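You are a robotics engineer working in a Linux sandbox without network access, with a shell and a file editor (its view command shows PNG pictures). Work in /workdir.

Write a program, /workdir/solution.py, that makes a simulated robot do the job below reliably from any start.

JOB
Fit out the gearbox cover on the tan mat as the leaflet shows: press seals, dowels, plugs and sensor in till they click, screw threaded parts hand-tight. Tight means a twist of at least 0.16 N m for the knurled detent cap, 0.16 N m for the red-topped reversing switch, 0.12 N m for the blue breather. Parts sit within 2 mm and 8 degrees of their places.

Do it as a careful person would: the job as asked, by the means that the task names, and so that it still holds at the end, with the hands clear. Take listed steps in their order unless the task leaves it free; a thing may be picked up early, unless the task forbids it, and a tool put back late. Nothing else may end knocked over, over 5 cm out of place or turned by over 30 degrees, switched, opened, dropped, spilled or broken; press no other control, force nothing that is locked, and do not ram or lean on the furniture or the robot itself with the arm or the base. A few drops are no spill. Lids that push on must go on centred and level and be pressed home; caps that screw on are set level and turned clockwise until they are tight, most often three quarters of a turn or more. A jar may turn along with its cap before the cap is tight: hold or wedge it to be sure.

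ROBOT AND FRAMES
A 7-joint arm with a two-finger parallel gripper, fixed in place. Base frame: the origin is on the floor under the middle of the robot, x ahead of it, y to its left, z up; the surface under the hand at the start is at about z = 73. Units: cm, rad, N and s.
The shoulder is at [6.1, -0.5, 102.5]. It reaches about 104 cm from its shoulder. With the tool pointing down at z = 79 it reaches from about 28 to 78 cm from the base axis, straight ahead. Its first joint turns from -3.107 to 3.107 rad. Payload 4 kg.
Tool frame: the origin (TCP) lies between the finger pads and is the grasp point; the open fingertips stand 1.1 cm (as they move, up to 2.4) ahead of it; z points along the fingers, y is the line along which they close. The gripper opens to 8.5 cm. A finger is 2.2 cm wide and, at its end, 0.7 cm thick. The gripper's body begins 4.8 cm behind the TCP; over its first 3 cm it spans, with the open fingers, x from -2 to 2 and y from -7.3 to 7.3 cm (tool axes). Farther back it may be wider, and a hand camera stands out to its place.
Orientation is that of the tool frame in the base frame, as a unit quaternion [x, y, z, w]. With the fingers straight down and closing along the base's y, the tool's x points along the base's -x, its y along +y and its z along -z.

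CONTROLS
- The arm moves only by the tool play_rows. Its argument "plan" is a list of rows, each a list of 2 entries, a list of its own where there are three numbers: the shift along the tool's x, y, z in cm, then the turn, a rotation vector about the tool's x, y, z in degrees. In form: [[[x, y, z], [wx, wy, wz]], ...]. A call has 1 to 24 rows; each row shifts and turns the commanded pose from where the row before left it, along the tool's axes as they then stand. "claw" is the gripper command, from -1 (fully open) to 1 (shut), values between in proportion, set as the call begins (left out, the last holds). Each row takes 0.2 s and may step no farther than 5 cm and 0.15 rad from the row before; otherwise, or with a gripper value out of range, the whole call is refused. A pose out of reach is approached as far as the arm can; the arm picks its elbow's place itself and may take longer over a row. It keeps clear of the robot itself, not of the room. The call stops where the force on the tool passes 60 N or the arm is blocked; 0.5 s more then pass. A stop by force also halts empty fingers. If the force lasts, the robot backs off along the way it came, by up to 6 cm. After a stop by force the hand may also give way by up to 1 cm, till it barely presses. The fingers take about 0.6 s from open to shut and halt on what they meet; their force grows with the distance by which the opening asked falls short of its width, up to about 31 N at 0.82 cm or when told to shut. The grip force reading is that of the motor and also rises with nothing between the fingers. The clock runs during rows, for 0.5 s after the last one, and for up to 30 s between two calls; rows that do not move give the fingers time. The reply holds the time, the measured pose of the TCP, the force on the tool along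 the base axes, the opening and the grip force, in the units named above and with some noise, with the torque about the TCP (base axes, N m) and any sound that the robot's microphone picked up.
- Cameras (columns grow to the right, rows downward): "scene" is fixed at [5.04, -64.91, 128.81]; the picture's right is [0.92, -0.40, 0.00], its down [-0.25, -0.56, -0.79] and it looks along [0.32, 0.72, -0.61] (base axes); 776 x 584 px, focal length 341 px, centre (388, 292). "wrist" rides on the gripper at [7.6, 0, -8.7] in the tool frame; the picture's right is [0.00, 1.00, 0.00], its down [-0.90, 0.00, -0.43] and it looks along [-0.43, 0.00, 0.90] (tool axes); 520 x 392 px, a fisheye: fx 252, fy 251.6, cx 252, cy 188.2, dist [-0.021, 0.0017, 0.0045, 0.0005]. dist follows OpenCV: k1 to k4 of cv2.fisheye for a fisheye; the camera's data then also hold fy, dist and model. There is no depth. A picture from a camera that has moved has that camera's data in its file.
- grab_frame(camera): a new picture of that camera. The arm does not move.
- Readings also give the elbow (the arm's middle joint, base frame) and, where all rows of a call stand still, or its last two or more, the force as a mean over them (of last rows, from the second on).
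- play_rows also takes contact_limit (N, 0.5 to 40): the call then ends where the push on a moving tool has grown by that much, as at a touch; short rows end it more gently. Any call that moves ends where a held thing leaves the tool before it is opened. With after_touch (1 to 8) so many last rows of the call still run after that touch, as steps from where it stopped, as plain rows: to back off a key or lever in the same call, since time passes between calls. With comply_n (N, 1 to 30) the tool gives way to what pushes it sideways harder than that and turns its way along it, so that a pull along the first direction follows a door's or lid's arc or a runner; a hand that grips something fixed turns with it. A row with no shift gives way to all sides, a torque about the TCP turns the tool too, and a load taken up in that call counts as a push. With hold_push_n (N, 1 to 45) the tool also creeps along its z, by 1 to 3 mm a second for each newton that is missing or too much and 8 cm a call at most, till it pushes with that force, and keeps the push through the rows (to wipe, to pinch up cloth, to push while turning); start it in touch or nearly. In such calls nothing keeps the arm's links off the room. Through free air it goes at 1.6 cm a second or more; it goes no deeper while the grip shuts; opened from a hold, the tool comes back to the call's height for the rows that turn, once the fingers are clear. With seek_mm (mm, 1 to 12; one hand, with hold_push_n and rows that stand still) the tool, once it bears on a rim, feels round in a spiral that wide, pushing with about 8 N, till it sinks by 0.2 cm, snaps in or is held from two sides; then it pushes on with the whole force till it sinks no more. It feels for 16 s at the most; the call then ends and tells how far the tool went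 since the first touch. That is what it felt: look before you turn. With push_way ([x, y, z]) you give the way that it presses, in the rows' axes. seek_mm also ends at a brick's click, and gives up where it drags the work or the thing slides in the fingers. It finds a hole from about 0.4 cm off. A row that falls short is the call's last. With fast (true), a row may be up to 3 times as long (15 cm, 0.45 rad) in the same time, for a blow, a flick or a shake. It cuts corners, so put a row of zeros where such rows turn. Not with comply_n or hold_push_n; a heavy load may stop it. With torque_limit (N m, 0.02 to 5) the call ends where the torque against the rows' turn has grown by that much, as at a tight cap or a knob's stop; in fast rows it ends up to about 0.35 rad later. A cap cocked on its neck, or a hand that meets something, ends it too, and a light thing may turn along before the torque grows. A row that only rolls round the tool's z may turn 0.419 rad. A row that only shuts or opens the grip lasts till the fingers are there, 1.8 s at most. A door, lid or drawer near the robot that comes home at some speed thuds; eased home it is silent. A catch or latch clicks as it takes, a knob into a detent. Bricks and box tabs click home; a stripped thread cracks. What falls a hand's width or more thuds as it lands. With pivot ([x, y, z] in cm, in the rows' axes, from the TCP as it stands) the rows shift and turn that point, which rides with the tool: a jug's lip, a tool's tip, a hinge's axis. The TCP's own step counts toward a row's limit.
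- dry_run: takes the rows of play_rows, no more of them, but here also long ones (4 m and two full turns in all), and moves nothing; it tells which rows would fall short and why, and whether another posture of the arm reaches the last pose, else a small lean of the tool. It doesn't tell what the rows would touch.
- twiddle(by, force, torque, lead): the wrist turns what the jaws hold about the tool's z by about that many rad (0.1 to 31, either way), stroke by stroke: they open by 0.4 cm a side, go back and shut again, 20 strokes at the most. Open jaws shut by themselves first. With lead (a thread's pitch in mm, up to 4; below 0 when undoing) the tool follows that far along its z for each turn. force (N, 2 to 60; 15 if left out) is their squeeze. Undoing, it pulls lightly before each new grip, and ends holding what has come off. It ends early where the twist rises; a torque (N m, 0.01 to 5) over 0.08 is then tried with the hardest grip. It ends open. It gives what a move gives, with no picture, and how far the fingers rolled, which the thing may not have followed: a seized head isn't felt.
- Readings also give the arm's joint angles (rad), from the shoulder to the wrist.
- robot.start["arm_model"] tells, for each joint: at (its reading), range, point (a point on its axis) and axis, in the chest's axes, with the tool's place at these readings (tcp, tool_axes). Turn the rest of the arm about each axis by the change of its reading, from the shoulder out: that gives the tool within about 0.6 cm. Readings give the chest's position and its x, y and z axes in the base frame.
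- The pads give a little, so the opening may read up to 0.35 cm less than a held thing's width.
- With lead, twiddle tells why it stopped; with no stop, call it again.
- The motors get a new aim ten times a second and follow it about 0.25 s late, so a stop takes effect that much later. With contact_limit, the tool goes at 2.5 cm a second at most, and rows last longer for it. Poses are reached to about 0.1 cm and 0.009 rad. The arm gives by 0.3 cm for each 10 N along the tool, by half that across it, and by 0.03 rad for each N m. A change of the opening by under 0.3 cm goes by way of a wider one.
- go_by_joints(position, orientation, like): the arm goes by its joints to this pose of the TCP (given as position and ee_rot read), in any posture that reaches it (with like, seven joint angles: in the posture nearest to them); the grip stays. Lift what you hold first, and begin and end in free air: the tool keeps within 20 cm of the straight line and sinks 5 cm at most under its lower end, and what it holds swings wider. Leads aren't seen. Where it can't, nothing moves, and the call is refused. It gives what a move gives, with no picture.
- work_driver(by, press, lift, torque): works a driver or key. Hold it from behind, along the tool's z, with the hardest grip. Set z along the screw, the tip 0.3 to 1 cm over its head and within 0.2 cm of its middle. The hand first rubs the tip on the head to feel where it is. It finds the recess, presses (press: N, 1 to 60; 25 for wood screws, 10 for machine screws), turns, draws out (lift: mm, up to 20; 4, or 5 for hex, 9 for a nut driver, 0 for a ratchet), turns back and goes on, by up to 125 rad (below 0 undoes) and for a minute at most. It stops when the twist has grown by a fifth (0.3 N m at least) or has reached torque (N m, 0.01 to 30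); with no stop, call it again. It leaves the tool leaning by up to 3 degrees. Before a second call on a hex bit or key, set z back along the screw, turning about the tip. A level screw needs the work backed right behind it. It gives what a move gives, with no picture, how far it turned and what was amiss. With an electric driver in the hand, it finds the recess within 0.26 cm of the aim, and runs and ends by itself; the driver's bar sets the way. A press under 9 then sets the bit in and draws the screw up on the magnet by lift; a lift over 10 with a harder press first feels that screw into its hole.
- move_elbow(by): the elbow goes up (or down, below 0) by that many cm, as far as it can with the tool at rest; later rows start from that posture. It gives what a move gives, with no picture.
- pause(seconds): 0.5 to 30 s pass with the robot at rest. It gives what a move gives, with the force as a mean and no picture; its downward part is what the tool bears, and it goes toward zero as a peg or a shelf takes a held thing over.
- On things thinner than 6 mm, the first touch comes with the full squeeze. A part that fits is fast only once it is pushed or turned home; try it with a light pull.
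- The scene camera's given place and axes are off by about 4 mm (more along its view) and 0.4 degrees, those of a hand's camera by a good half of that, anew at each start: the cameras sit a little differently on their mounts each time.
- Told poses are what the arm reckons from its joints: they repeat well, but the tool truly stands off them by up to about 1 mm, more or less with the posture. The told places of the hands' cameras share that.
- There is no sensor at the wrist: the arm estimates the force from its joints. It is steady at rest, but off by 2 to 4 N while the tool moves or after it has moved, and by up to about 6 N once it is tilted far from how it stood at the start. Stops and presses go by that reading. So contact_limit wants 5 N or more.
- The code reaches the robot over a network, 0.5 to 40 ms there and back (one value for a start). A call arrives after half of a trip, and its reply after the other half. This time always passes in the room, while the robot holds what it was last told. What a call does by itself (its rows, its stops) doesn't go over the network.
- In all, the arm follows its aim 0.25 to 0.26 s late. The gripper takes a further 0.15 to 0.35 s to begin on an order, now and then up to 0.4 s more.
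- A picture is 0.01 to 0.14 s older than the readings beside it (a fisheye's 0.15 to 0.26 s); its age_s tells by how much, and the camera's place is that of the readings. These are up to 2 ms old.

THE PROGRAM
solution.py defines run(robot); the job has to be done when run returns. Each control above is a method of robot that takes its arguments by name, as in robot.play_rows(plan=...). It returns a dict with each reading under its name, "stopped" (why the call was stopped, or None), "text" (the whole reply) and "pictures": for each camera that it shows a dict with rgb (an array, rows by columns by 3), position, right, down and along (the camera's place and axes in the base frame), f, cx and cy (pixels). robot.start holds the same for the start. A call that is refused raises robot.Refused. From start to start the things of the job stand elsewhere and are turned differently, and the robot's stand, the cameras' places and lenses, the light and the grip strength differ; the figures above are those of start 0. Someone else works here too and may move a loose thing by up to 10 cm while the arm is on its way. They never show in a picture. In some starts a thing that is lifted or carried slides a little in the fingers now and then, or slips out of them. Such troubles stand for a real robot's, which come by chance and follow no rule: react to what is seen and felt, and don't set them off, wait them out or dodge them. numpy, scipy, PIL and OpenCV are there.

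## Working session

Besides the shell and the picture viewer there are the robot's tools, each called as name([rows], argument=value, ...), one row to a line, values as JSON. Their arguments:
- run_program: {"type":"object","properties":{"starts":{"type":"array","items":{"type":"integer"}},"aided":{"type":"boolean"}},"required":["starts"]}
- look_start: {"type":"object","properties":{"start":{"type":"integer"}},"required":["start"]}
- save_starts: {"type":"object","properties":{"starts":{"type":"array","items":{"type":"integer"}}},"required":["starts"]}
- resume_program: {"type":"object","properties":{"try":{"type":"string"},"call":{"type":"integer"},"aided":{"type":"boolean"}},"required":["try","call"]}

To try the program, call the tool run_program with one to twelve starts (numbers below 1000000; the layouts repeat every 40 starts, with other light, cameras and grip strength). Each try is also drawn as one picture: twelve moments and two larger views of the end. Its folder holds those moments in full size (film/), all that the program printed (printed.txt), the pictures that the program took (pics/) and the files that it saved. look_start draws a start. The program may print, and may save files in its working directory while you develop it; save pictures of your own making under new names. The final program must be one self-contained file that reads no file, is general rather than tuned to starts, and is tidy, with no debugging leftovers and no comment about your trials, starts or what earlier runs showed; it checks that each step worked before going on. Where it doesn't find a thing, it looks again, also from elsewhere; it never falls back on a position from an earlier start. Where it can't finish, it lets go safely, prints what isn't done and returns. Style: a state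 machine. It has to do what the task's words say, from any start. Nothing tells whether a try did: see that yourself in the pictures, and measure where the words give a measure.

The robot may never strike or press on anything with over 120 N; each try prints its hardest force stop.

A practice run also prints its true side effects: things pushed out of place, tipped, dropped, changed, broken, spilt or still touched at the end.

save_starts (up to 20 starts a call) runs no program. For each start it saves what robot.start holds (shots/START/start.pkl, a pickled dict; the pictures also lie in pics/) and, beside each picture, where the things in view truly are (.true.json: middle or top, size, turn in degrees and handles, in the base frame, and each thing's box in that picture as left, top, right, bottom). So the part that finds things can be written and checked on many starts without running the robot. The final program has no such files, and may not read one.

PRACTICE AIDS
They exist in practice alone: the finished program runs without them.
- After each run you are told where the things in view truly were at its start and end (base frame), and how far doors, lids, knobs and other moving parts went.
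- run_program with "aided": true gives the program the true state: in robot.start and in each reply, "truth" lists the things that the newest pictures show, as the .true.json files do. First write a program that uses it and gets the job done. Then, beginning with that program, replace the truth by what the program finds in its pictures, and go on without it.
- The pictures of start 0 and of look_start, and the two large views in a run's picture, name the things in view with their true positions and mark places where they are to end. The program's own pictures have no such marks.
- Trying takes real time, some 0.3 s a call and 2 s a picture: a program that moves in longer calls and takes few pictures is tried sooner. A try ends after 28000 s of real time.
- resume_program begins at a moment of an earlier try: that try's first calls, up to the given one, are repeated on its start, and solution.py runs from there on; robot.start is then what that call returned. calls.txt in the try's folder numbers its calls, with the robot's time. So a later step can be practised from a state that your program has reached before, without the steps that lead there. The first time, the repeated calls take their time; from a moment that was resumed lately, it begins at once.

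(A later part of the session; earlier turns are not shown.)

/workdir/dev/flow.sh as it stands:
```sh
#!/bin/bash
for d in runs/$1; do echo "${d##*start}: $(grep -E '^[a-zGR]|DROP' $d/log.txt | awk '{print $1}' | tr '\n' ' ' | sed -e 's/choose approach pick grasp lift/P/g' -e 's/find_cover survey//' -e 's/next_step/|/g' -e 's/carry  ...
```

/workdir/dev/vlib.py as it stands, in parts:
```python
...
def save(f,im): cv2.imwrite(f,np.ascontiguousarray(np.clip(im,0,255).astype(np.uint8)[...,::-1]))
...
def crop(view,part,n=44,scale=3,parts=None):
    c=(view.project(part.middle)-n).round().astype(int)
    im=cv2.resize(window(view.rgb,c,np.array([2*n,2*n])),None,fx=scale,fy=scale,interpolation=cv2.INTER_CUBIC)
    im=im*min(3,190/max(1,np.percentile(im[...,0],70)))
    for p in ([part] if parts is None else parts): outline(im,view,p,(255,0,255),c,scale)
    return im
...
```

run_program(starts=[318,319,320,321,322,323,324,325,326,327,328,329], aided=false)

```text
start 318: the program ran to its end; ended at 1105 s after 482 calls; force stops 0; side effects: none; picture: runs/031_start318/film.png
truly, at the start (base frame, cm): large ball bearing middle [36.7, 51.1, 73.8], turned -71.0 degrees; small ball bearing middle [49.2, 25.8, 73.7], turned 93.0 degrees; detent plunger middle [55.4, 20.6, 74.9], turned 54.0 degrees; green detent spring middle [59.0, 22.6, 74.3], turned 12.0 degrees; large oil seal middle [39.5, 73.2, 73.6], turned -30.0 degrees; small oil seal middle [83.5, 29.0, 73.6], turned 70.0 degrees; hollow dowel middle [36.9, 64.0, 74.1], turned -123.0 degrees; hollow dowel middle [62.0, 10.2, 74.1], turned 31.0 degrees; yellow port plug middle [46.2, 59.9, 73.8], turned 5.0 degrees; yellow port plug middle [26.0, 46.2, 73.8], turned 134.0 degrees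; yellow port plug middle [39.8, 58.7, 73.8], turned -123.0 degrees; knurled detent cap middle [42.3, 32.9, 74.3], turned -101.0 degrees; black speed sensor middle [65.6, 13.8, 75.2], turned -11.0 degrees; red-topped reversing switch middle [76.8, 17.0, 74.6], turned 177.0 degrees; blue breather middle [60.1, 17.4, 74.7], turned -171.0 degrees
truly, at the end (base frame, cm): large ball bearing middle [48.5, 46.8, 77.0], turned -75.0 degrees; small ball bearing middle [55.9, 44.0, 76.9], turned 116.0 degrees; large oil seal middle [48.5, 46.8, 77.5], turned -66.0 degrees; small oil seal middle [55.9, 44.0, 77.5], turned 48.0 degrees; hollow dowel middle [67.7, 35.6, 77.3], turned -90.0 degrees; hollow dowel middle [41.5, 45.3, 77.3], turned 69.0 degrees; yellow port plug middle [49.6, 38.0, 77.3], turned -84.0 degrees; yellow port plug middle [54.7, 49.3, 77.3], turned 133.0 degrees; yellow port plug middle [45.4, 41.1, 77.3], turned -136.0 degrees; knurled detent cap middle [61.4, 40.7, 79.2], turned -99.0 degrees; black speed sensor middle [55.3, 36.0, 78.6], turned -45.0 degrees; red-topped reversing switch middle [58.8, 28.8, 78.4], turned -145.0 degrees; blue breather middle [62.4, 34.4, 78.8], turned -136.0 degrees; gearbox cover leaflet middle [69.0, 57.7, 86.3], turned -45.0 degrees
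All parts are fitted.

start 319: the program ran to its end; ended at 934 s after 404 calls; force stops 0; side effects: none; picture: runs/031_start319/film.png
truly, at the start (base frame, cm): large ball bearing middle [39.4, 25.7, 73.8], turned 62.0 degrees; small ball bearing middle [59.3, 1.2, 73.7], turned -2.0 degrees; detent plunger middle [67.9, -3.9, 74.9], turned 146.0 degrees; green detent spring middle [34.8, 19.6, 74.3], turned 33.0 degrees; large oil seal middle [38.1, 41.7, 73.6], turned -167.0 degrees; small oil seal middle [84.4, 0.7, 73.6], turned 5.0 degrees; hollow dowel middle [30.9, 36.3, 74.1], turned 102.0 degrees; hollow dowel middle [73.9, -4.6, 74.1], turned 65.0 degrees; yellow port plug middle [44.1, 30.8, 73.8], turned -97.0 degrees; yellow port plug middle [46.4, 14.7, 73.8], turned 164.0 degrees; yellow port plug middle [42.7, 10.5, 73.8], turned 27.0 degrees; knurled detent cap middle [46.5, 37.7, 74.3], turned -122.0 degrees; black speed sensor middle [51.4, 5.3, 75.2], turned 73.0 degrees; red-topped reversing switch middle [75.9, -10.2, 74.6], turned -20.0 degrees; blue breather middle [87.9, 12.4, 74.7], turned 151.0 degrees; bronze planet bush middle [19.1, 40.3, 74.2], turned 170.0 degrees
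truly, at the end (base frame, cm): large ball bearing middle [55.6, 25.5, 77.0], turned 51.0 degrees; small ball bearing middle [63.0, 22.7, 76.9], turned 16.0 degrees; large oil seal middle [55.6, 25.6, 77.5], turned 168.0 degrees; small oil seal middle [62.9, 22.8, 77.5], turned 68.0 degrees; hollow dowel middle [48.6, 24.1, 77.3], turned 79.0 degrees; hollow dowel middle [74.7, 14.3, 77.3], turned 114.0 degrees; yellow port plug middle [56.7, 16.8, 77.3], turned -150.0 degrees; yellow port plug middle [61.8, 28.1, 77.3], turned -158.0 degrees; yellow port plug middle [52.5, 19.9, 77.3], turned 49.0 degrees; knurled detent cap middle [68.5, 19.5, 79.2], turned -139.0 degrees; black speed sensor middle [62.4, 14.8, 78.6], turned -45.0 degrees; red-topped reversing switch middle [65.9, 7.6, 78.4], turned -45.0 degrees; blue breather middle [69.4, 13.1, 78.8], turned 144.0 degrees; gearbox cover leaflet middle [74.3, 36.6, 86.3], turned -44.0 degrees
All parts are fitted.

start 320: the program ran to its end; ended at 953 s after 394 calls; force stops 0; side effects: none; picture: runs/031_start320/film.png
truly, at the start (base frame, cm): large ball bearing middle [46.5, 58.1, 73.8], turned -171.0 degrees; small ball bearing middle [64.5, -4.9, 73.7], turned 30.0 degrees; detent plunger middle [86.3, 13.6, 74.9], turned -114.0 degrees; green detent spring middle [70.8, -12.5, 74.3], turned 12.0 degrees; large oil seal middle [20.9, 37.3, 73.6], turned 114.0 degrees; small oil seal middle [79.1, 5.3, 73.6], turned 24.0 degrees; hollow dowel middle [44.3, 36.1, 74.1], turned -95.0 degrees; hollow dowel middle [32.4, 22.1, 74.1], turned 98.0 degrees; yellow port plug middle [42.1, 19.3, 73.8], turned -78.0 degrees; yellow port plug middle [31.7, 41.0, 73.8], turned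 -158.0 degrees; yellow port plug middle [46.9, 13.5, 73.8], turned 157.0 degrees; knurled detent cap middle [39.5, 38.7, 74.3], turned -180.0 degrees; black speed sensor middle [76.9, -6.7, 75.2], turned 143.0 degrees; red-topped reversing switch middle [75.4, 0.2, 74.6], turned 139.0 degrees; blue breather middle [88.0, 4.0, 74.7], turned 161.0 degrees; bronze planet bush middle [15.6, 43.8, 74.2], turned 170.0 degrees
truly, at the end (base frame, cm): large ball bearing middle [52.1, 29.1, 77.0], turned 121.0 degrees; small ball bearing middle [59.4, 26.3, 76.9], turned 63.0 degrees; large oil seal middle [52.0, 29.1, 77.5], turned 77.0 degrees; small oil seal middle [59.4, 26.3, 77.5], turned 23.0 degrees; hollow dowel middle [71.2, 17.9, 77.3], turned -125.0 degrees; hollow dowel middle [45.0, 27.7, 77.3], turned 92.0 degrees; yellow port plug middle [58.3, 31.7, 77.3], turned -42.0 degrees; yellow port plug middle [53.2, 20.4, 77.3], turned 138.0 degrees; yellow port plug middle [48.9, 23.5, 77.3], turned 169.0 degrees; knurled detent cap middle [64.9, 23.1, 79.2], turned -168.0 degrees; black speed sensor middle [58.8, 18.4, 78.6], turned -46.0 degrees; red-topped reversing switch middle [62.4, 11.2, 78.4], turned -163.0 degrees; blue breather middle [65.9, 16.7, 78.8], turned 165.0 degrees; gearbox cover leaflet middle [70.0, 41.6, 86.3], turned -43.0 degrees
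truly, parts that move: parts scale tare button slides from 0 (shut) to 2 (open) mm: -0 at the start, -0 to -0 on the way, -0 at the end
All parts are fitted.

start 321: the program ran to its end; ended at 879 s after 354 calls; force stops 0; side effects: none; picture: runs/031_start321/film.png
truly, at the start (base frame, cm): large ball bearing middle [60.0, 34.1, 73.8], turned 115.0 degrees; small ball bearing middle [58.9, -17.2, 73.7], turned -168.0 degrees; detent plunger middle [37.4, -7.4, 74.9], turned -143.0 degrees; green detent spring middle [36.7, -23.5, 74.3], turned 92.0 degrees; large oil seal middle [46.1, 35.7, 73.6], turned 37.0 degrees; small oil seal middle [38.0, -15.7, 73.6], turned -19.0 degrees; hollow dowel middle [57.8, 28.1, 74.1], turned 60.0 degrees; hollow dowel middle [50.3, -16.0, 74.1], turned -162.0 degrees; yellow port plug middle [37.9, 28.6, 73.8], turned -10.0 degrees; yellow port plug middle [51.0, 23.0, 73.8], turned 96.0 degrees; yellow port plug middle [37.4, 17.2, 73.8], turned -101.0 degrees; knurled detent cap middle [32.9, 4.4, 74.3], turned 95.0 degrees; black speed sensor middle [65.7, -28.4, 75.2], turned 103.0 degrees; red-topped reversing switch middle [44.5, -31.9, 74.6], turned 86.0 degrees; blue breather middle [38.7, 0.9, 74.7], turned -151.0 degrees; gearbox cover leaflet middle [73.6, 0.0, 86.3], turned -90.0 degrees
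truly, at the end (base frame, cm): large ball bearing middle [52.4, 8.8, 77.0], turned 87.0 degrees; large oil seal middle [52.4, 8.8, 77.5], turned 4.0 degrees; small oil seal middle [55.6, 1.6, 77.5], turned -14.0 degrees; hollow dowel middle [46.4, 12.7, 77.3], turned 52.0 degrees; hollow dowel middle [58.0, -12.7, 77.3], turned -79.0 degrees; yellow port plug middle [47.0, 1.8, 77.3], turned -112.0 degrees; yellow port plug middle [58.6, 6.2, 77.3], turned 91.0 degrees; yellow port plug middle [46.2, 7.0, 77.3], turned -119.0 degrees; knurled detent cap middle [57.2, -4.6, 79.2], turned 80.0 degrees; black speed sensor middle [49.6, -3.6, 78.6], turned -90.0 degrees; red-topped reversing switch middle [47.0, -11.2, 78.4], turned 111.0 degrees; blue breather middle [53.4, -9.8, 78.8], turned -159.0 degrees; gearbox cover leaflet middle [73.6, 0.0, 86.3], turned -90.0 degrees
All parts are fitted.

start 322: the program ran to its end; ended at 945 s after 392 calls; force stops 0; side effects: none; picture: runs/031_start322/film.png
truly, at the start (base frame, cm): large ball bearing middle [37.3, 48.1, 73.8], turned -151.0 degrees; small ball bearing middle [52.5, 4.4, 73.7], turned 62.0 degrees; detent plunger middle [81.7, 23.1, 74.9], turned -150.0 degrees; green detent spring middle [66.5, 8.7, 74.3], turned -50.0 degrees; large oil seal middle [29.0, 53.7, 73.6], turned -176.0 degrees; small oil seal middle [62.5, -4.0, 73.6], turned 154.0 degrees; hollow dowel middle [26.4, 23.8, 74.1], turned -110.0 degrees; hollow dowel middle [32.4, 30.1, 74.1], turned -129.0 degrees; yellow port plug middle [29.0, 33.5, 73.8], turned 1.0 degrees; yellow port plug middle [29.8, 43.2, 73.8], turned 123.0 degrees; yellow port plug middle [24.8, 47.3, 73.8], turned 70.0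 degrees; knurled detent cap middle [34.1, 24.4, 74.3], turned -135.0 degrees; black speed sensor middle [58.3, 14.0, 75.2], turned 171.0 degrees; red-topped reversing switch middle [65.7, 3.1, 74.6], turned 69.0 degrees; blue breather middle [38.0, 16.7, 74.7], turned -76.0 degrees; bronze planet bush middle [8.5, 50.9, 74.2], turned 170.0 degrees
truly, at the end (base frame, cm): large ball bearing middle [45.0, 36.2, 77.0], turned -167.0 degrees; small ball bearing middle [52.3, 33.4, 76.9], turned 50.0 degrees; large oil seal middle [45.0, 36.2, 77.5], turned 156.0 degrees; small oil seal middle [52.3, 33.4, 77.5], turned 75.0 degrees; hollow dowel middle [38.0, 34.7, 77.3], turned -117.0 degrees; hollow dowel middle [64.2, 25.0, 77.3], turned -147.0 degrees; yellow port plug middle [51.2, 38.7, 77.3], turned 15.0 degrees; yellow port plug middle [46.1, 27.4, 77.3], turned 49.0 degrees; yellow port plug middle [41.9, 30.5, 77.3], turned 10.0 degrees; knurled detent cap middle [57.8, 30.1, 79.2], turned -156.0 degrees; black speed sensor middle [51.8, 25.5, 78.6], turned -45.0 degrees; red-topped reversing switch middle [55.3, 18.2, 78.4], turned 81.0 degrees; blue breather middle [58.8, 23.8, 78.8], turned -75.0 degrees; gearbox cover leaflet middle [63.2, 49.2, 86.3], turned -46.0 degrees
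All parts are fitted.

start 323: the program ran to its end; ended at 991 s after 417 calls; force stops 0; side effects: none; picture: runs/031_start323/film.png
truly, at the start (base frame, cm): large ball bearing middle [60.9, 5.4, 73.8], turned -150.0 degrees; small ball bearing middle [39.5, -28.7, 73.7], turned -177.0 degrees; detent plunger middle [46.9, -50.2, 74.9], turned 158.0 degrees; green detent spring middle [59.1, -36.0, 74.3], turned 111.0 degrees; large oil seal middle [41.8, 15.9, 73.6], turned 32.0 degrees; small oil seal middle [58.0, -52.1, 73.6], turned -88.0 degrees; hollow dowel middle [44.5, -19.1, 74.1], turned -15.0 degrees; hollow dowel middle [40.9, -47.8, 74.1], turned 70.0 degrees; yellow port plug middle [80.8, 5.8, 73.8], turned 72.0 degrees; yellow port plug middle [50.7, 16.7, 73.8], turned -77.0 degrees; yellow port plug middle [43.3, -12.1, 73.8], turned -59.0 degrees; knurled detent cap middle [48.3, 8.1, 74.3], turned 7.0 degrees; black speed sensor middle [38.8, -36.9, 75.2], turned 173.0 degrees; red-topped reversing switch middle [44.6, -38.3, 74.6], turned 152.0 degrees; blue breather middle [62.5, -43.4, 74.7], turned -16.0 degrees; bronze planet bush middle [42.0, 25.0, 74.2], turned 125.0 degrees
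truly, at the end (base frame, cm): large ball bearing middle [57.4, -11.2, 77.0], turned -170.0 degrees; small ball bearing middle [60.6, -18.4, 76.9], turned -157.0 degrees; large oil seal middle [57.4, -11.2, 77.5], turned -1.0 degrees; small oil seal middle [60.6, -18.4, 77.5], turned -87.0 degrees; hollow dowel middle [51.4, -7.3, 77.3], turned 3.0 degrees; hollow dowel middle [63.0, -32.7, 77.4], turned 94.0 degrees; yellow port plug middle [51.2, -13.0, 77.3], turned 40.0 degrees; yellow port plug middle [63.6, -13.8, 77.3], turned -83.0 degrees; yellow port plug middle [52.0, -18.2, 77.3], turned 96.0 degrees; knurled detent cap middle [62.2, -24.6, 79.2], turned -28.0 degrees; black speed sensor middle [54.6, -23.6, 78.6], turned -90.0 degrees; red-topped reversing switch middle [52.0, -31.2, 78.4], turned 144.0 degrees; blue breather middle [58.4, -29.8, 78.8], turned -5.0 degrees; gearbox cover leaflet middle [77.9, -28.0, 86.3], turned -91.0 degrees
All parts are fitted.

start 324: the program ran to its end; ended at 997 s after 422 calls; force stops 0; side effects: none; picture: runs/031_start324/film.png
truly, at the start (base frame, cm): large ball bearing middle [49.5, 59.6, 73.8], turned 82.0 degrees; small ball bearing middle [50.1, 8.2, 73.7], turned -30.0 degrees; detent plunger middle [66.1, 29.4, 73.6], turned -121.0 degrees; green detent spring middle [34.2, 21.2, 74.3], turned -48.0 degrees; large oil seal middle [25.9, 31.8, 73.6], turned 135.0 degrees; small oil seal middle [67.2, -6.7, 73.6], turned 4.0 degrees; hollow dowel middle [53.2, 0.7, 74.1], turned 27.0 degrees; hollow dowel middle [38.5, 23.8, 74.1], turned 16.0 degrees; yellow port plug middle [46.9, 50.9, 73.8], turned 93.0 degrees; yellow port plug middle [31.6, 36.3, 73.8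], turned -109.0 degrees; yellow port plug middle [44.0, 19.5, 73.8], turned 37.0 degrees; knurled detent cap middle [45.3, 38.3, 74.3], turned -91.0 degrees; black speed sensor middle [74.2, -2.0, 75.2], turned -153.0 degrees; red-topped reversing switch middle [80.4, 1.1, 74.6], turned -20.0 degrees; blue breather middle [59.5, -2.6, 74.7], turned 81.0 degrees; gearbox cover leaflet middle [73.2, 37.9, 86.3], turned -45.0 degrees
truly, at the end (base frame, cm): large ball bearing middle [52.1, 29.1, 77.0], turned 59.0 degrees; small ball bearing middle [59.4, 26.3, 76.9], turned -19.0 degrees; large oil seal middle [52.0, 29.1, 77.5], turned 111.0 degrees; small oil seal middle [59.4, 26.3, 77.5], turned 22.0 degrees; hollow dowel middle [71.2, 17.9, 77.3], turned 48.0 degrees; hollow dowel middle [45.1, 27.7, 77.3], turned 22.0 degrees; yellow port plug middle [58.3, 31.7, 77.3], turned 103.0 degrees; yellow port plug middle [48.9, 23.5, 77.3], turned -137.0 degrees; yellow port plug middle [53.2, 20.4, 77.3], turned 5.0 degrees; knurled detent cap middle [64.9, 23.0, 79.2], turned -108.0 degrees; black speed sensor middle [58.8, 18.4, 78.6], turned -45.0 degrees; red-topped reversing switch middle [62.4, 11.2, 78.4], turned 12.0 degrees; blue breather middle [65.9, 16.7, 78.8], turned 104.0 degrees; gearbox cover leaflet middle [73.4, 38.0, 86.3], turned -45.0 degrees
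All parts are fitted.

start 325: the program ran to its end; ended at 1018 s after 443 calls; force stops 0; side effects: none; picture: runs/031_start325/film.png
truly, at the start (base frame, cm): large ball bearing middle [46.4, 41.2, 73.8], turned 157.0 degrees; small ball bearing middle [53.6, 4.4, 73.7], turned -133.0 degrees; detent plunger middle [61.3, 0.4, 74.9], turned -70.0 degrees; green detent spring middle [72.4, -3.4, 74.3], turned -79.0 degrees; large oil seal middle [39.7, 47.1, 73.6], turned -5.0 degrees; small oil seal middle [71.2, -11.6, 73.6], turned 170.0 degrees; hollow dowel middle [48.8, 12.0, 74.1], turned 180.0 degrees; hollow dowel middle [64.7, -4.9, 74.1], turned -43.0 degrees; yellow port plug middle [38.0, 22.4, 73.8], turned -143.0 degrees; yellow port plug middle [42.5, 16.9, 73.8], turned 127.0 degrees; yellow port plug middle [32.7, 40.5, 73.8], turned -120.0 degrees; knurled detent cap middle [28.1, 36.1, 74.3], turned 171.0 degrees; black speed sensor middle [66.6, 1.6, 75.2], turned -129.0 degrees; red-topped reversing switch middle [84.9, 13.3, 74.6], turned 66.0 degrees; blue breather middle [88.1, 6.9, 74.7], turned 70.0 degrees
truly, at the end (base frame, cm): large ball bearing middle [52.1, 29.1, 77.0], turned 142.0 degrees; small ball bearing middle [59.4, 26.3, 76.9], turned -113.0 degrees; large oil seal middle [52.0, 29.1, 77.5], turned -29.0 degrees; small oil seal middle [59.4, 26.3, 77.5], turned 59.0 degrees; hollow dowel middle [45.1, 27.7, 77.3], turned -157.0 degrees; hollow dowel middle [71.2, 17.9, 77.4], turned -19.0 degrees; yellow port plug middle [58.3, 31.7, 77.3], turned -117.0 degrees; yellow port plug middle [48.9, 23.5, 77.3], turned 130.0 degrees; yellow port plug middle [53.2, 20.4, 77.3], turned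 178.0 degrees; knurled detent cap middle [64.9, 23.0, 79.2], turned 138.0 degrees; black speed sensor middle [58.8, 18.4, 78.6], turned -45.0 degrees; red-topped reversing switch middle [62.4, 11.2, 78.4], turned -42.0 degrees; blue breather middle [65.9, 16.7, 78.8], turned -176.0 degrees; gearbox cover leaflet middle [73.2, 37.9, 86.3], turned -45.0 degrees
All parts are fitted.

start 326: the program ran to its end; ended at 1387 s after 598 calls; force stops 0; side effects: none; picture: runs/031_start326/film.png
truly, at the start (base frame, cm): large ball bearing middle [33.1, 35.6, 73.8], turned -73.0 degrees; small ball bearing middle [56.8, 9.3, 73.7], turned -14.0 degrees; detent plunger middle [68.6, 3.4, 74.9], turned 26.0 degrees; green detent spring middle [51.0, 18.1, 74.3], turned -88.0 degrees; large oil seal middle [40.9, 45.3, 73.6], turned -134.0 degrees; small oil seal middle [67.1, -3.4, 73.6], turned 81.0 degrees; hollow dowel middle [47.8, 43.5, 74.1], turned -5.0 degrees; hollow dowel middle [53.3, 13.3, 74.1], turned 6.0 degrees; yellow port plug middle [50.0, 36.9, 73.8], turned -163.0 degrees; yellow port plug middle [44.6, 25.1, 73.8], turned -164.0 degrees; yellow port plug middle [59.1, 3.0, 73.8], turned 157.0 degrees; knurled detent cap middle [46.1, 49.9, 74.3], turned 139.0 degrees; black speed sensor middle [85.4, 2.7, 75.2], turned 17.0 degrees; red-topped reversing switch middle [94.3, 9.1, 74.6], turned -15.0 degrees; blue breather middle [75.8, -12.2, 74.7], turned 107.0 degrees
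truly, at the end (base frame, cm): large ball bearing middle [59.2, 29.1, 77.0], turned -98.0 degrees; small ball bearing middle [66.5, 26.3, 76.9], turned 24.0 degrees; large oil seal middle [59.1, 29.1, 77.5], turned -169.0 degrees; small oil seal middle [66.5, 26.3, 77.5], turned 61.0 degrees; hollow dowel middle [78.3, 17.9, 77.3], turned -41.0 degrees; hollow dowel middle [52.1, 27.7, 77.3], turned 22.0 degrees; yellow port plug middle [56.0, 23.5, 77.3], turned 179.0 degrees; yellow port plug middle [65.3, 31.7, 77.3], turned -124.0 degrees; yellow port plug middle [60.2, 20.4, 77.3], turned 142.0 degrees; knurled detent cap middle [72.0, 23.0, 79.2], turned 112.0 degrees; black speed sensor middle [65.9, 18.4, 78.6], turned -45.0 degrees; red-topped reversing switch middle [69.4, 11.2, 78.4], turned 16.0 degrees; blue breather middle [73.0, 16.7, 78.8], turned 121.0 degrees; gearbox cover leaflet middle [76.9, 41.6, 86.3], turned -46.0 degrees
All parts are fitted.

start 327: the program ran to its end; ended at 928 s after 399 calls; force stops 0; side effects: none; picture: runs/031_start327/film.png
truly, at the start (base frame, cm): large ball bearing middle [49.8, 46.2, 73.8], turned -124.0 degrees; small ball bearing middle [79.7, -0.6, 73.7], turned -54.0 degrees; detent plunger middle [89.8, 6.4, 74.9], turned -18.0 degrees; green detent spring middle [47.2, 6.1, 74.3], turned 52.0 degrees; large oil seal middle [40.1, 41.2, 73.6], turned 90.0 degrees; small oil seal middle [75.7, -7.2, 73.6], turned 161.0 degrees; hollow dowel middle [59.1, 7.4, 74.1], turned -107.0 degrees; hollow dowel middle [88.0, 9.9, 74.1], turned 15.0 degrees; yellow port plug middle [54.9, 51.0, 73.8], turned -74.0 degrees; yellow port plug middle [58.7, -3.2, 73.8], turned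 -97.0 degrees; yellow port plug middle [53.1, 8.5, 73.8], turned 54.0 degrees; knurled detent cap middle [31.0, 37.5, 74.3], turned -86.0 degrees; black speed sensor middle [69.2, -17.2, 75.2], turned 78.0 degrees; red-topped reversing switch middle [66.8, -8.0, 74.6], turned -54.0 degrees; blue breather middle [63.5, 1.3, 74.7], turned -155.0 degrees
truly, at the end (base frame, cm): large ball bearing middle [55.6, 25.6, 77.0], turned -142.0 degrees; small ball bearing middle [62.9, 22.7, 76.9], turned -23.0 degrees; large oil seal middle [55.6, 25.6, 77.5], turned 64.0 degrees; small oil seal middle [62.9, 22.8, 77.5], turned 176.0 degrees; hollow dowel middle [48.6, 24.1, 77.3], turned -115.0 degrees; hollow dowel middle [74.8, 14.3, 77.3], turned -12.0 degrees; yellow port plug middle [56.7, 16.8, 77.2], turned 153.0 degrees; yellow port plug middle [52.5, 19.9, 77.3], turned -71.0 degrees; yellow port plug middle [61.8, 28.1, 77.3], turned 117.0 degrees; knurled detent cap middle [68.5, 19.5, 79.2], turned -113.0 degrees; black speed sensor middle [62.4, 14.8, 78.6], turned -45.0 degrees; red-topped reversing switch middle [65.9, 7.6, 78.4], turned -47.0 degrees; blue breather middle [69.4, 13.1, 78.8], turned 178.0 degrees; gearbox cover leaflet middle [76.4, 34.5, 86.3], turned -48.0 degrees
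All parts are fitted.

start 328: the program ran to its end; ended at 916 s after 384 calls; force stops 0; side effects: none; picture: runs/031_start328/film.png
truly, at the start (base frame, cm): large ball bearing middle [60.1, -40.1, 73.8], turned -11.0 degrees; small ball bearing middle [24.9, -84.5, 73.7], turned 90.0 degrees; detent plunger middle [25.3, -46.8, 74.9], turned 149.0 degrees; green detent spring middle [9.4, -58.8, 74.3], turned -60.0 degrees; large oil seal middle [30.2, -37.0, 73.6], turned -135.0 degrees; small oil seal middle [18.9, -59.1, 73.6], turned 105.0 degrees; hollow dowel middle [30.2, -50.3, 74.1], turned 122.0 degrees; hollow dowel middle [15.0, -63.8, 74.1], turned 80.0 degrees; yellow port plug middle [45.6, -36.3, 73.8], turned -73.0 degrees; yellow port plug middle [53.3, -43.5, 73.8], turned -113.0 degrees; yellow port plug middle [38.4, -40.2, 73.8], turned 155.0 degrees; knurled detent cap middle [43.2, -27.2, 74.3], turned 60.0 degrees; black speed sensor middle [5.2, -70.8, 75.2], turned -133.0 degrees; red-topped reversing switch middle [24.9, -54.7, 74.6], turned 148.0 degrees; blue breather middle [10.6, -66.2, 74.7], turned 71.0 degrees; bronze planet bush middle [58.0, -15.5, 74.2], turned 80.0 degrees
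truly, at the end (base frame, cm): large ball bearing middle [43.3, -52.0, 77.0], turned -29.0 degrees; small ball bearing middle [40.5, -59.4, 76.9], turned 120.0 degrees; large oil seal middle [43.3, -52.0, 77.5], turned -131.0 degrees; small oil seal middle [40.5, -59.4, 77.5], turned 77.0 degrees; hollow dowel middle [32.1, -71.2, 77.3], turned 99.0 degrees; hollow dowel middle [41.8, -45.0, 77.3], turned 97.0 degrees; yellow port plug middle [37.6, -48.9, 77.3], turned -90.0 degrees; yellow port plug middle [45.8, -58.2, 77.3], turned -97.0 degrees; yellow port plug middle [34.5, -53.2, 77.3], turned 114.0 degrees; knurled detent cap middle [37.2, -64.9, 79.2], turned 34.0 degrees; black speed sensor middle [32.5, -58.8, 78.6], turned -134.0 degrees; red-topped reversing switch middle [25.3, -62.4, 78.4], turned 113.0 degrees; blue breather middle [30.9, -65.9, 78.8], turned 94.0 degrees; gearbox cover leaflet middle [52.3, -71.5, 86.3], turned -134.0 degrees
All parts are fitted.

start 329: the program ran to its end; ended at 926 s after 405 calls; force stops 0; side effects: none; picture: runs/031_start329/film.png
truly, at the start (base frame, cm): large ball bearing middle [28.2, 53.4, 73.8], turned -132.0 degrees; small ball bearing middle [56.8, 11.0, 73.7], turned 13.0 degrees; detent plunger middle [68.4, 31.3, 74.9], turned -66.0 degrees; green detent spring middle [26.1, 31.7, 74.3], turned 66.0 degrees; large oil seal middle [25.6, 40.8, 73.6], turned 76.0 degrees; small oil seal middle [78.7, 20.8, 73.6], turned -161.0 degrees; hollow dowel middle [36.9, 27.8, 74.1], turned 157.0 degrees; hollow dowel middle [44.2, 25.7, 74.1], turned 37.0 degrees; yellow port plug middle [30.8, 33.5, 73.8], turned -66.0 degrees; yellow port plug middle [21.4, 47.6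, 73.8], turned 115.0 degrees; yellow port plug middle [44.2, 53.3, 73.8], turned -138.0 degrees; knurled detent cap middle [41.1, 67.6, 74.3], turned 126.0 degrees; black speed sensor middle [42.6, 31.3, 75.2], turned 64.0 degrees; red-topped reversing switch middle [71.5, 17.5, 74.6], turned -132.0 degrees; blue breather middle [66.4, 22.7, 75.1], turned -86.0 degrees
truly, at the end (base frame, cm): large ball bearing middle [45.0, 43.3, 77.0], turned -151.0 degrees; small ball bearing middle [52.3, 40.4, 76.9], turned 55.0 degrees; large oil seal middle [45.0, 43.3, 77.5], turned 60.0 degrees; small oil seal middle [52.3, 40.4, 77.5], turned -154.0 degrees; hollow dowel middle [38.0, 41.8, 77.3], turned 170.0 degrees; hollow dowel middle [64.2, 32.0, 77.3], turned 36.0 degrees; yellow port plug middle [51.2, 45.8, 77.3], turned -63.0 degrees; yellow port plug middle [41.9, 37.6, 77.3], turned 88.0 degrees; yellow port plug middle [46.1, 34.5, 77.3], turned 89.0 degrees; knurled detent cap middle [57.8, 37.2, 79.2], turned 90.0 degrees; black speed sensor middle [51.8, 32.5, 78.6], turned -45.0 degrees; red-topped reversing switch middle [55.3, 25.3, 78.4], turned -86.0 degrees; blue breather middle [58.8, 30.8, 78.8], turned -91.0 degrees; gearbox cover leaflet middle [66.5, 52.1, 86.3], turned -44.0 degrees
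All parts are fitted.
```

```bash
cd /workdir; ls runs/031_start318 | head -20; head -5 runs/031_start318/calls.txt | cut -c1-300; grep -i twiddle runs/031_start318/calls.txt | cut -c1-400; for d in runs/031_*; do echo "$d left:$(grep -ci 'left the tool' $d/calls.txt) thud:$(grep -ci thud $d/calls.txt) crack:$(grep -ci crack $d/calls.txt) fault:$(grep -ci fault $d/printed.txt)"; done
```

```text
calls.txt
film
film.png
pics
printed.txt
solution.py
1 2.0 s play_rows
2 10.5 s go_by_joints
3 12.2 s play_rows
4 12.2 s grab_frame
5 16.9 s play_rows
220 443.1 s twiddle
221 479.0 s twiddle
244 581.2 s twiddle
245 607.9 s twiddle
281 722.1 s twiddle
282 748.3 s twiddle
runs/031_start318 left:0 thud:0 crack:0 fault:0
runs/031_start319 left:0 thud:0 crack:0 fault:0
runs/031_start320 left:0 thud:0 crack:0 fault:0
runs/031_start321 left:0 thud:0 crack:0 fault:0
runs/031_start322 left:0 thud:0 crack:0 fault:0
runs/031_start323 left:0 thud:0 crack:0 fault:0
runs/031_start324 left:0 thud:0 crack:0 fault:0
runs/031_start325 left:0 thud:0 crack:0 fault:0
runs/031_start326 left:0 thud:0 crack:0 fault:0
runs/031_start327 left:0 thud:0 crack:0 fault:0
runs/031_start328 left:0 thud:0 crack:0 fault:0
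runs/031_start329 left:0 thud:0 crack:0 fault:0
```

View /workdir/runs/031_start326/film.png

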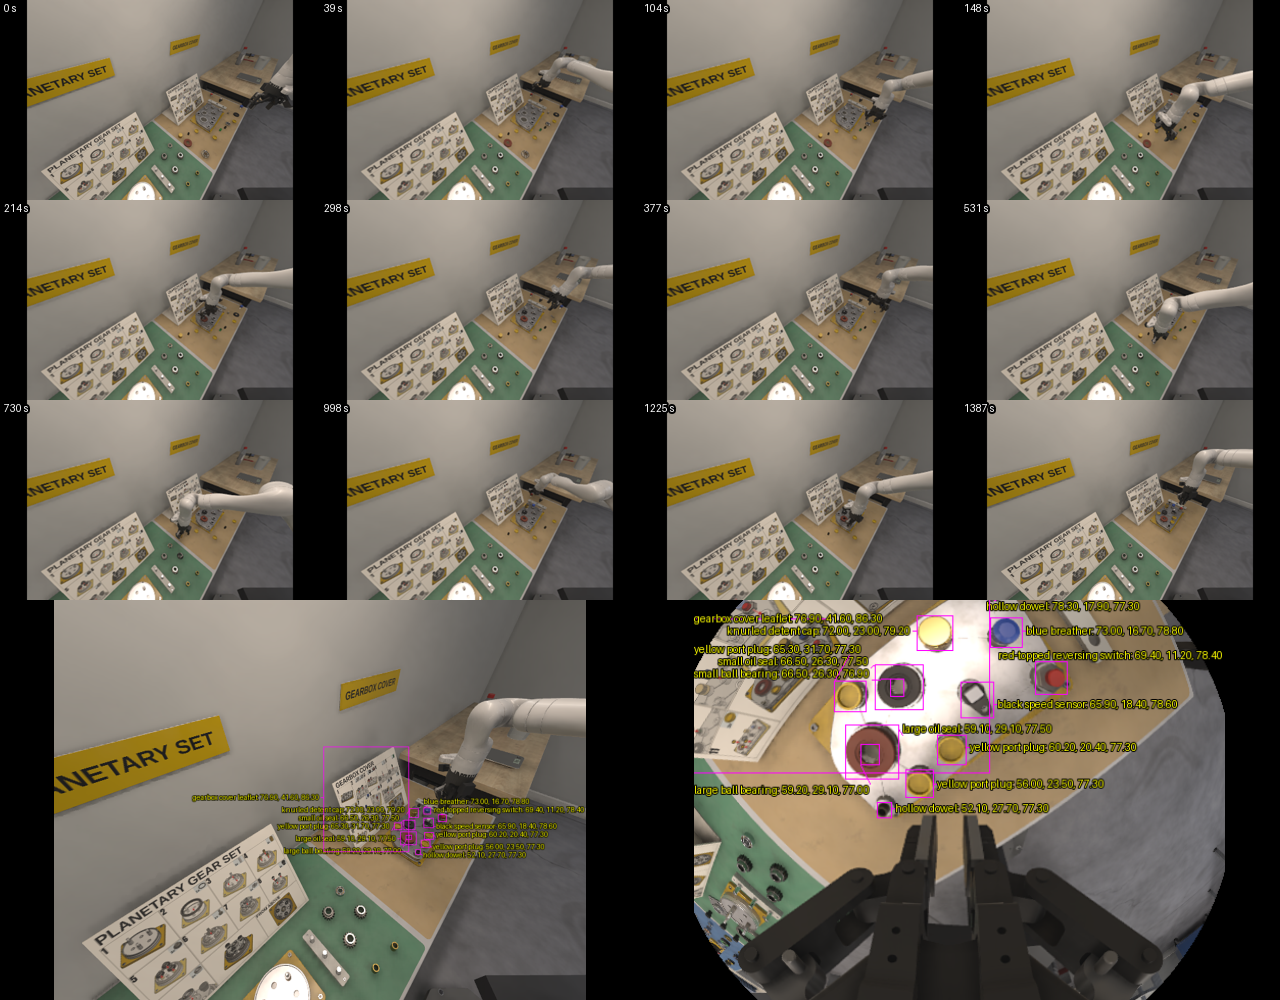

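```bash
cd /workdir; python3 - <<'E'
import glob,itertools
for d in sorted(glob.glob('runs/031_*')):
    L=[l.split() for l in open(d+'/calls.txt')]
    s='';n=0
    for l in L:
        c=l[3]
        if c=='grab_frame': s+=(f'({n})' if n>3 else '')+'g'; n=0
        elif c=='twiddle': s+=f'({n})T' if n else 'T'; n=0
        else: n+=1
    print(d[-3:],s+f'({n})')
E
ls runs/031_start318/film; ls runs/031_start318/pics | head -5; cat runs/031_start318/printed.txt
python3 - <<'E'
from PIL import Image
import glob
ds=sorted(glob.glob('/workdir/runs/031_*'))
W=Image.new('RGB',(4*480,3*300))
for i,d in enumerate(ds):
    im=Image.open(d+'/film.png').convert('RGB').crop((694,600,1226,932)).resize((480,300))
    W.paste(im,(i%4*480,i//4*300))
W.save('/tmp/ends.png')
E
```

```text
318 gggggggggggggggggggg(18)g(17)g(16)g(22)g(16)g(19)gggggg(20)g(20)g(10)TT(9)g(12)TT(9)g(13)g(11)TT(9)g(19)g(25)g(11)gggggggggg(17)ggg(23)g(18)gg(21)g(20)
319 gggggggggggg(17)g(19)g(23)g(14)g(19)gggggg(18)g(20)g(13)TT(9)g(15)g(14)TT(9)g(15)TT(9)g(24)g(21)g(23)g(21)g(21)g(22)
320 gggggggggggg(18)g(18)g(22)g(20)gggggg(14)g(20)g(19)g(10)TT(9)g(17)g(11)TT(9)g(15)TT(9)g(19)g(21)g(22)g(21)g(20)g(20)
321 gggggggggggg(21)g(20)g(20)g(20)gggggg(18)g(17)g(13)TT(9)g(10)TT(9)g(10)TT(10)g(21)g(20)g(18)g(18)g(21)g(23)
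322 gggggggggggg(20)g(9)gggggggg(18)g(19)g(21)gggggg(16)g(17)g(17)g(15)TT(9)g(11)TT(9)g(12)TT(9)g(20)g(21)g(24)g(17)g(17)g(19)
323 gggggggggggg(20)g(19)g(22)g(19)gggggg(19)g(22)g(13)TT(9)g(13)TT(9)g(12)TT(9)g(26)g(20)g(22)g(9)gggggggg(21)g(17)ggg(13)ggg(19)
324 gggggggggggg(20)g(20)g(24)g(19)gggggggg(16)ggg(15)ggg(17)g(17)g(11)TT(9)g(14)TT(9)g(14)g(13)TT(9)g(17)g(21)g(28)g(18)g(21)g(17)
325 gggggggggggg(17)g(17)g(20)g(23)gggggg(19)g(20)g(16)TT(9)g(9)gggggggggg(14)ggg(14)ggg(16)TT(9)g(14)g(11)TT(9)g(17)g(22)g(20)g(21)g(21)g(19)
326 gggggggggggg(21)g(20)g(8)gggggggggg(22)g(19)gggggg(9)gggggggggg(12)gggggggggg(12)ggg(17)ggg(19)g(9)ggggggg(15)ggg(12)gggggggg(21)g(16)TT(9)g(11)TT(9)g(14)g(10)TT(9)g(13)g(17)g(22)g(21)g(20)g(20)g(18)
327 gggggggggggg(23)g(19)g(21)g(19)gggggg(15)g(17)g(18)g(11)TT(9)g(16)TT(9)g(11)TT(9)g(23)g(23)g(16)g(23)g(21)g(20)g(18)
328 gggggggggggg(20)g(14)g(20)g(25)g(22)gggggg(22)g(18)g(15)TT(9)g(12)TT(9)g(12)TT(9)g(19)g(23)g(20)g(20)g(18)g(20)
329 gggggggggggg(20)g(20)g(23)g(13)g(24)gggggg(18)g(20)g(15)g(12)TT(9)g(13)TT(11)g(11)TT(9)g(18)g(23)g(26)g(20)g(19)g(21)
00_0s.png
01_27s.png
02_93s.png
03_131s.png
04_163s.png
05_202s.png
06_284s.png
07_352s.png
08_504s.png
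09_722s.png
10_996s.png
11_1105s.png
000_scene.json
000_scene.png
000_wrist.json
000_wrist.png
005_wrist.json
All parts are fitted.
```

View /tmp/ends.png

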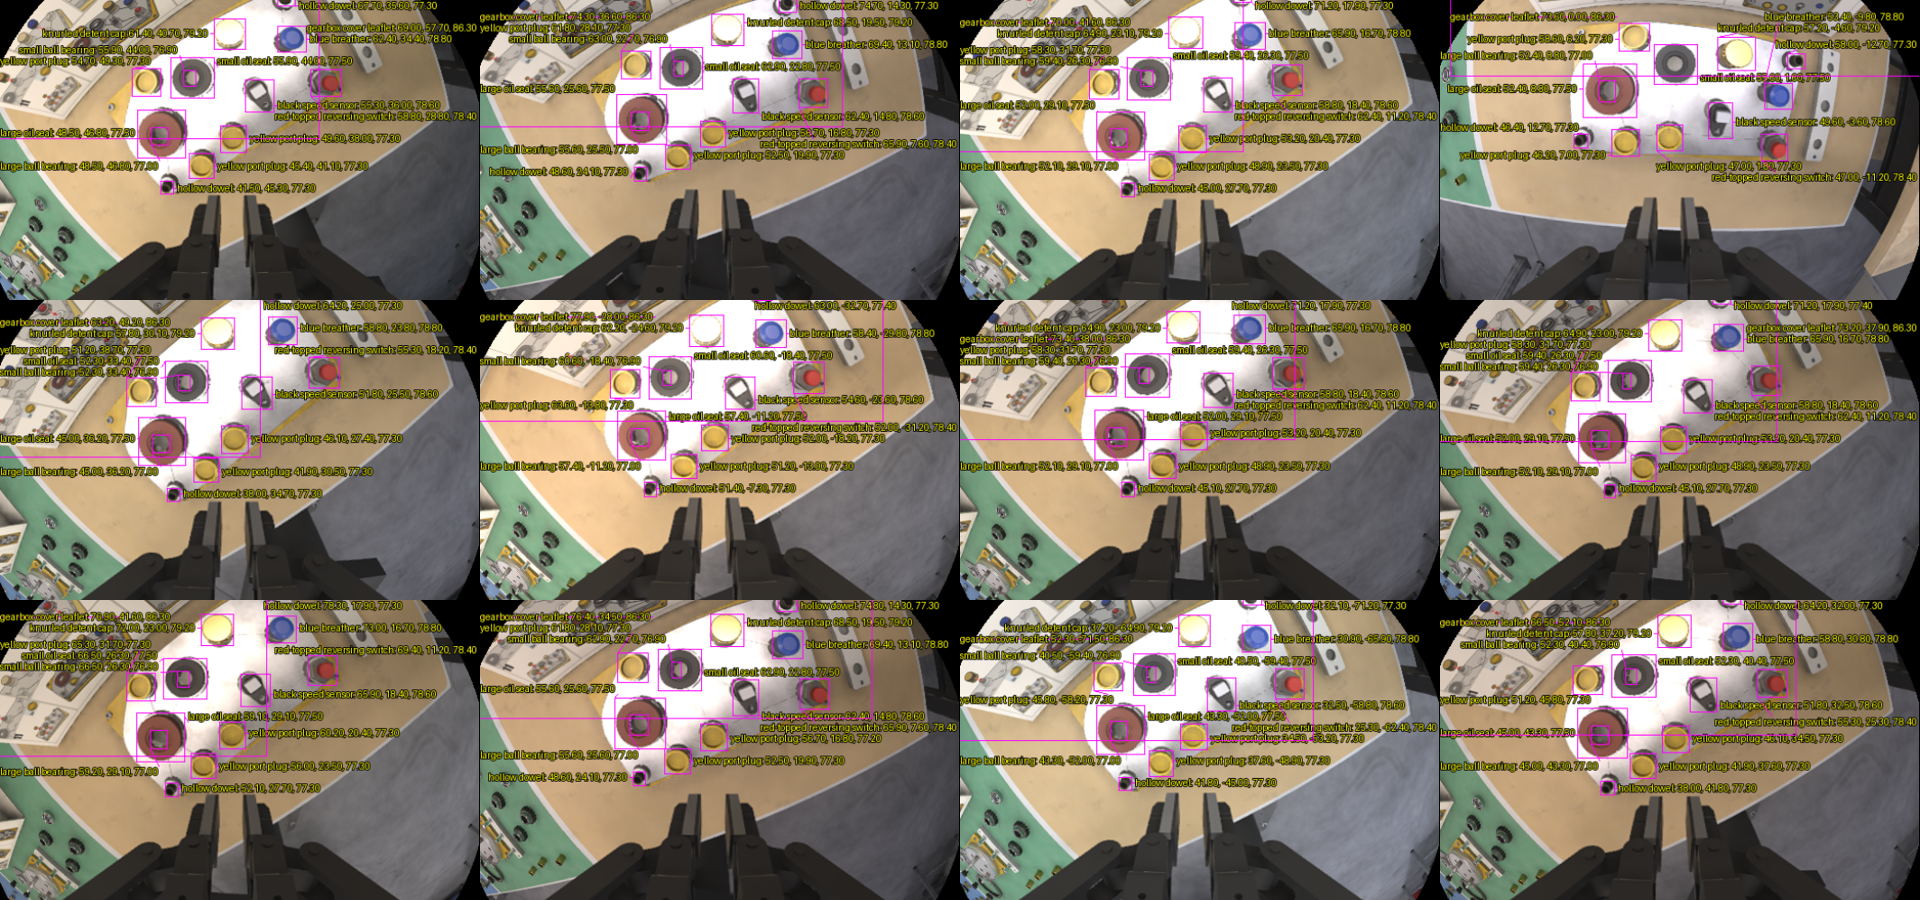

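```bash
cd /workdir; cat > dev/episodes.py <<'E'
import glob,sys
for d in sorted(glob.glob('runs/'+sys.argv[1])):
    L=[l.split() for l in open(d+'/calls.txt')]
    T=[float(l[1]) for l in L]; C=[l[3] for l in L]
    G=[i for i,c in enumerate(C) if c=='grab_frame']
    runs=[];cur=[G[0]]
    for a,b in zip(G,G[1:]):
        if b-a<=4: cur.append(b)
        else: runs.append(cur);cur=[b]
    runs.append(cur)
    for p,r in zip(runs,runs[1:]):
        if len(r)>=7:
            i,j=p[-1],r[0]
            print(d[-3:],'calls',i+1,j+1,'frames',len(r),' '.join(f'{T[k]-T[k-1]:.1f}' for k in range(i+1,j)))
E
python3 dev/episodes.py '031_*'; echo; python3 dev/episodes.py '030_*'; dev/flow.sh '030_*' | grep -E 'lost|search'
```

```text
318 calls 338 350 frames 10 1.8 1.5 1.5 0.8 0.7 1.5 1.3 2.6 1.5 0.9 2.7
322 calls 47 57 frames 8 1.2 0.7 1.6 0.7 1.7 1.5 0.9 0.9 2.6
323 calls 308 318 frames 8 1.1 0.7 1.5 1.7 1.3 2.3 1.5 0.7 3.2
324 calls 93 113 frames 8 1.2 0.9 1.5 1.8 1.3 4.2 1.3 0.7 1.2 4.3 1.6 0.9 0.9 1.2 1.1 3.8 0.8 0.7 3.8
325 calls 186 196 frames 10 1.8 0.8 1.6 0.7 1.7 1.8 1.0 1.0 2.1
326 calls 69 78 frames 10 1.3 0.9 1.5 1.8 1.8 1.5 0.8 2.4
326 calls 154 164 frames 10 1.4 1.0 1.6 1.5 1.4 2.2 1.5 0.8 2.8
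326 calls 183 196 frames 10 1.5 1.5 2.3 0.8 1.7 1.4 5.8 1.6 0.7 3.9 2.8 3.3
326 calls 278 288 frames 7 1.2 0.7 1.6 1.7 1.4 3.0 1.6 0.9 2.7
326 calls 322 335 frames 8 1.2 0.7 1.5 0.8 0.7 0.8 1.6 1.3 2.1 1.6 0.7 2.8

301 calls 106 117 frames 10 1.1 0.7 1.6 0.7 0.7 2.5 1.1 1.5 0.8 2.8
312 calls 26 35 frames 8 1.6 0.9 1.5 1.9 1.7 0.9 0.9 4.0
313 calls 109 119 frames 10 1.2 0.9 1.5 0.7 2.2 1.2 1.6 0.7 2.7
314 calls 46 56 frames 10 1.3 0.8 1.6 1.5 1.4 3.6 1.5 0.8 2.8
314 calls 275 285 frames 9 1.5 0.7 1.5 1.5 1.3 2.8 1.5 0.7 3.1
314 calls 305 315 frames 10 3.9 0.7 1.5 2.3 1.7 1.1 1.0 5.4 0.7
317 calls 243 256 frames 10 1.4 0.9 1.5 0.8 0.8 0.8 1.7 1.3 2.5 1.6 0.7 2.3
301: |.|.|:|P lost search choose inspect .|.|.|.|.|.|.|.|.|.|.|.|finish report 
312: |choose approach pick grasp search .|.|.|.|.|.|.|.|.|:|.|.|.|.|.|finish report 
313: |.|.|.|P set_down P lost search choose inspect .|:|.|:|:|.|.|.|.|.|.|.|finish report 
314: |.|P carry lost search choose inspect P set_down inspect .|.|.|:|.|.|.|P carry lost search choose approach choose approach pick grasp search choose inspect P set_down inspect P C take_out set_down inspect .|.|.|.|.|choose approach .|:|finish report 
317: |:|.|.|.|.|.|:|.|P set_down lost search choose inspect P set_down inspect P set_down inspect .|.|choose approach inspect .|P set_down inspect .|.|.|.|finish report 
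```

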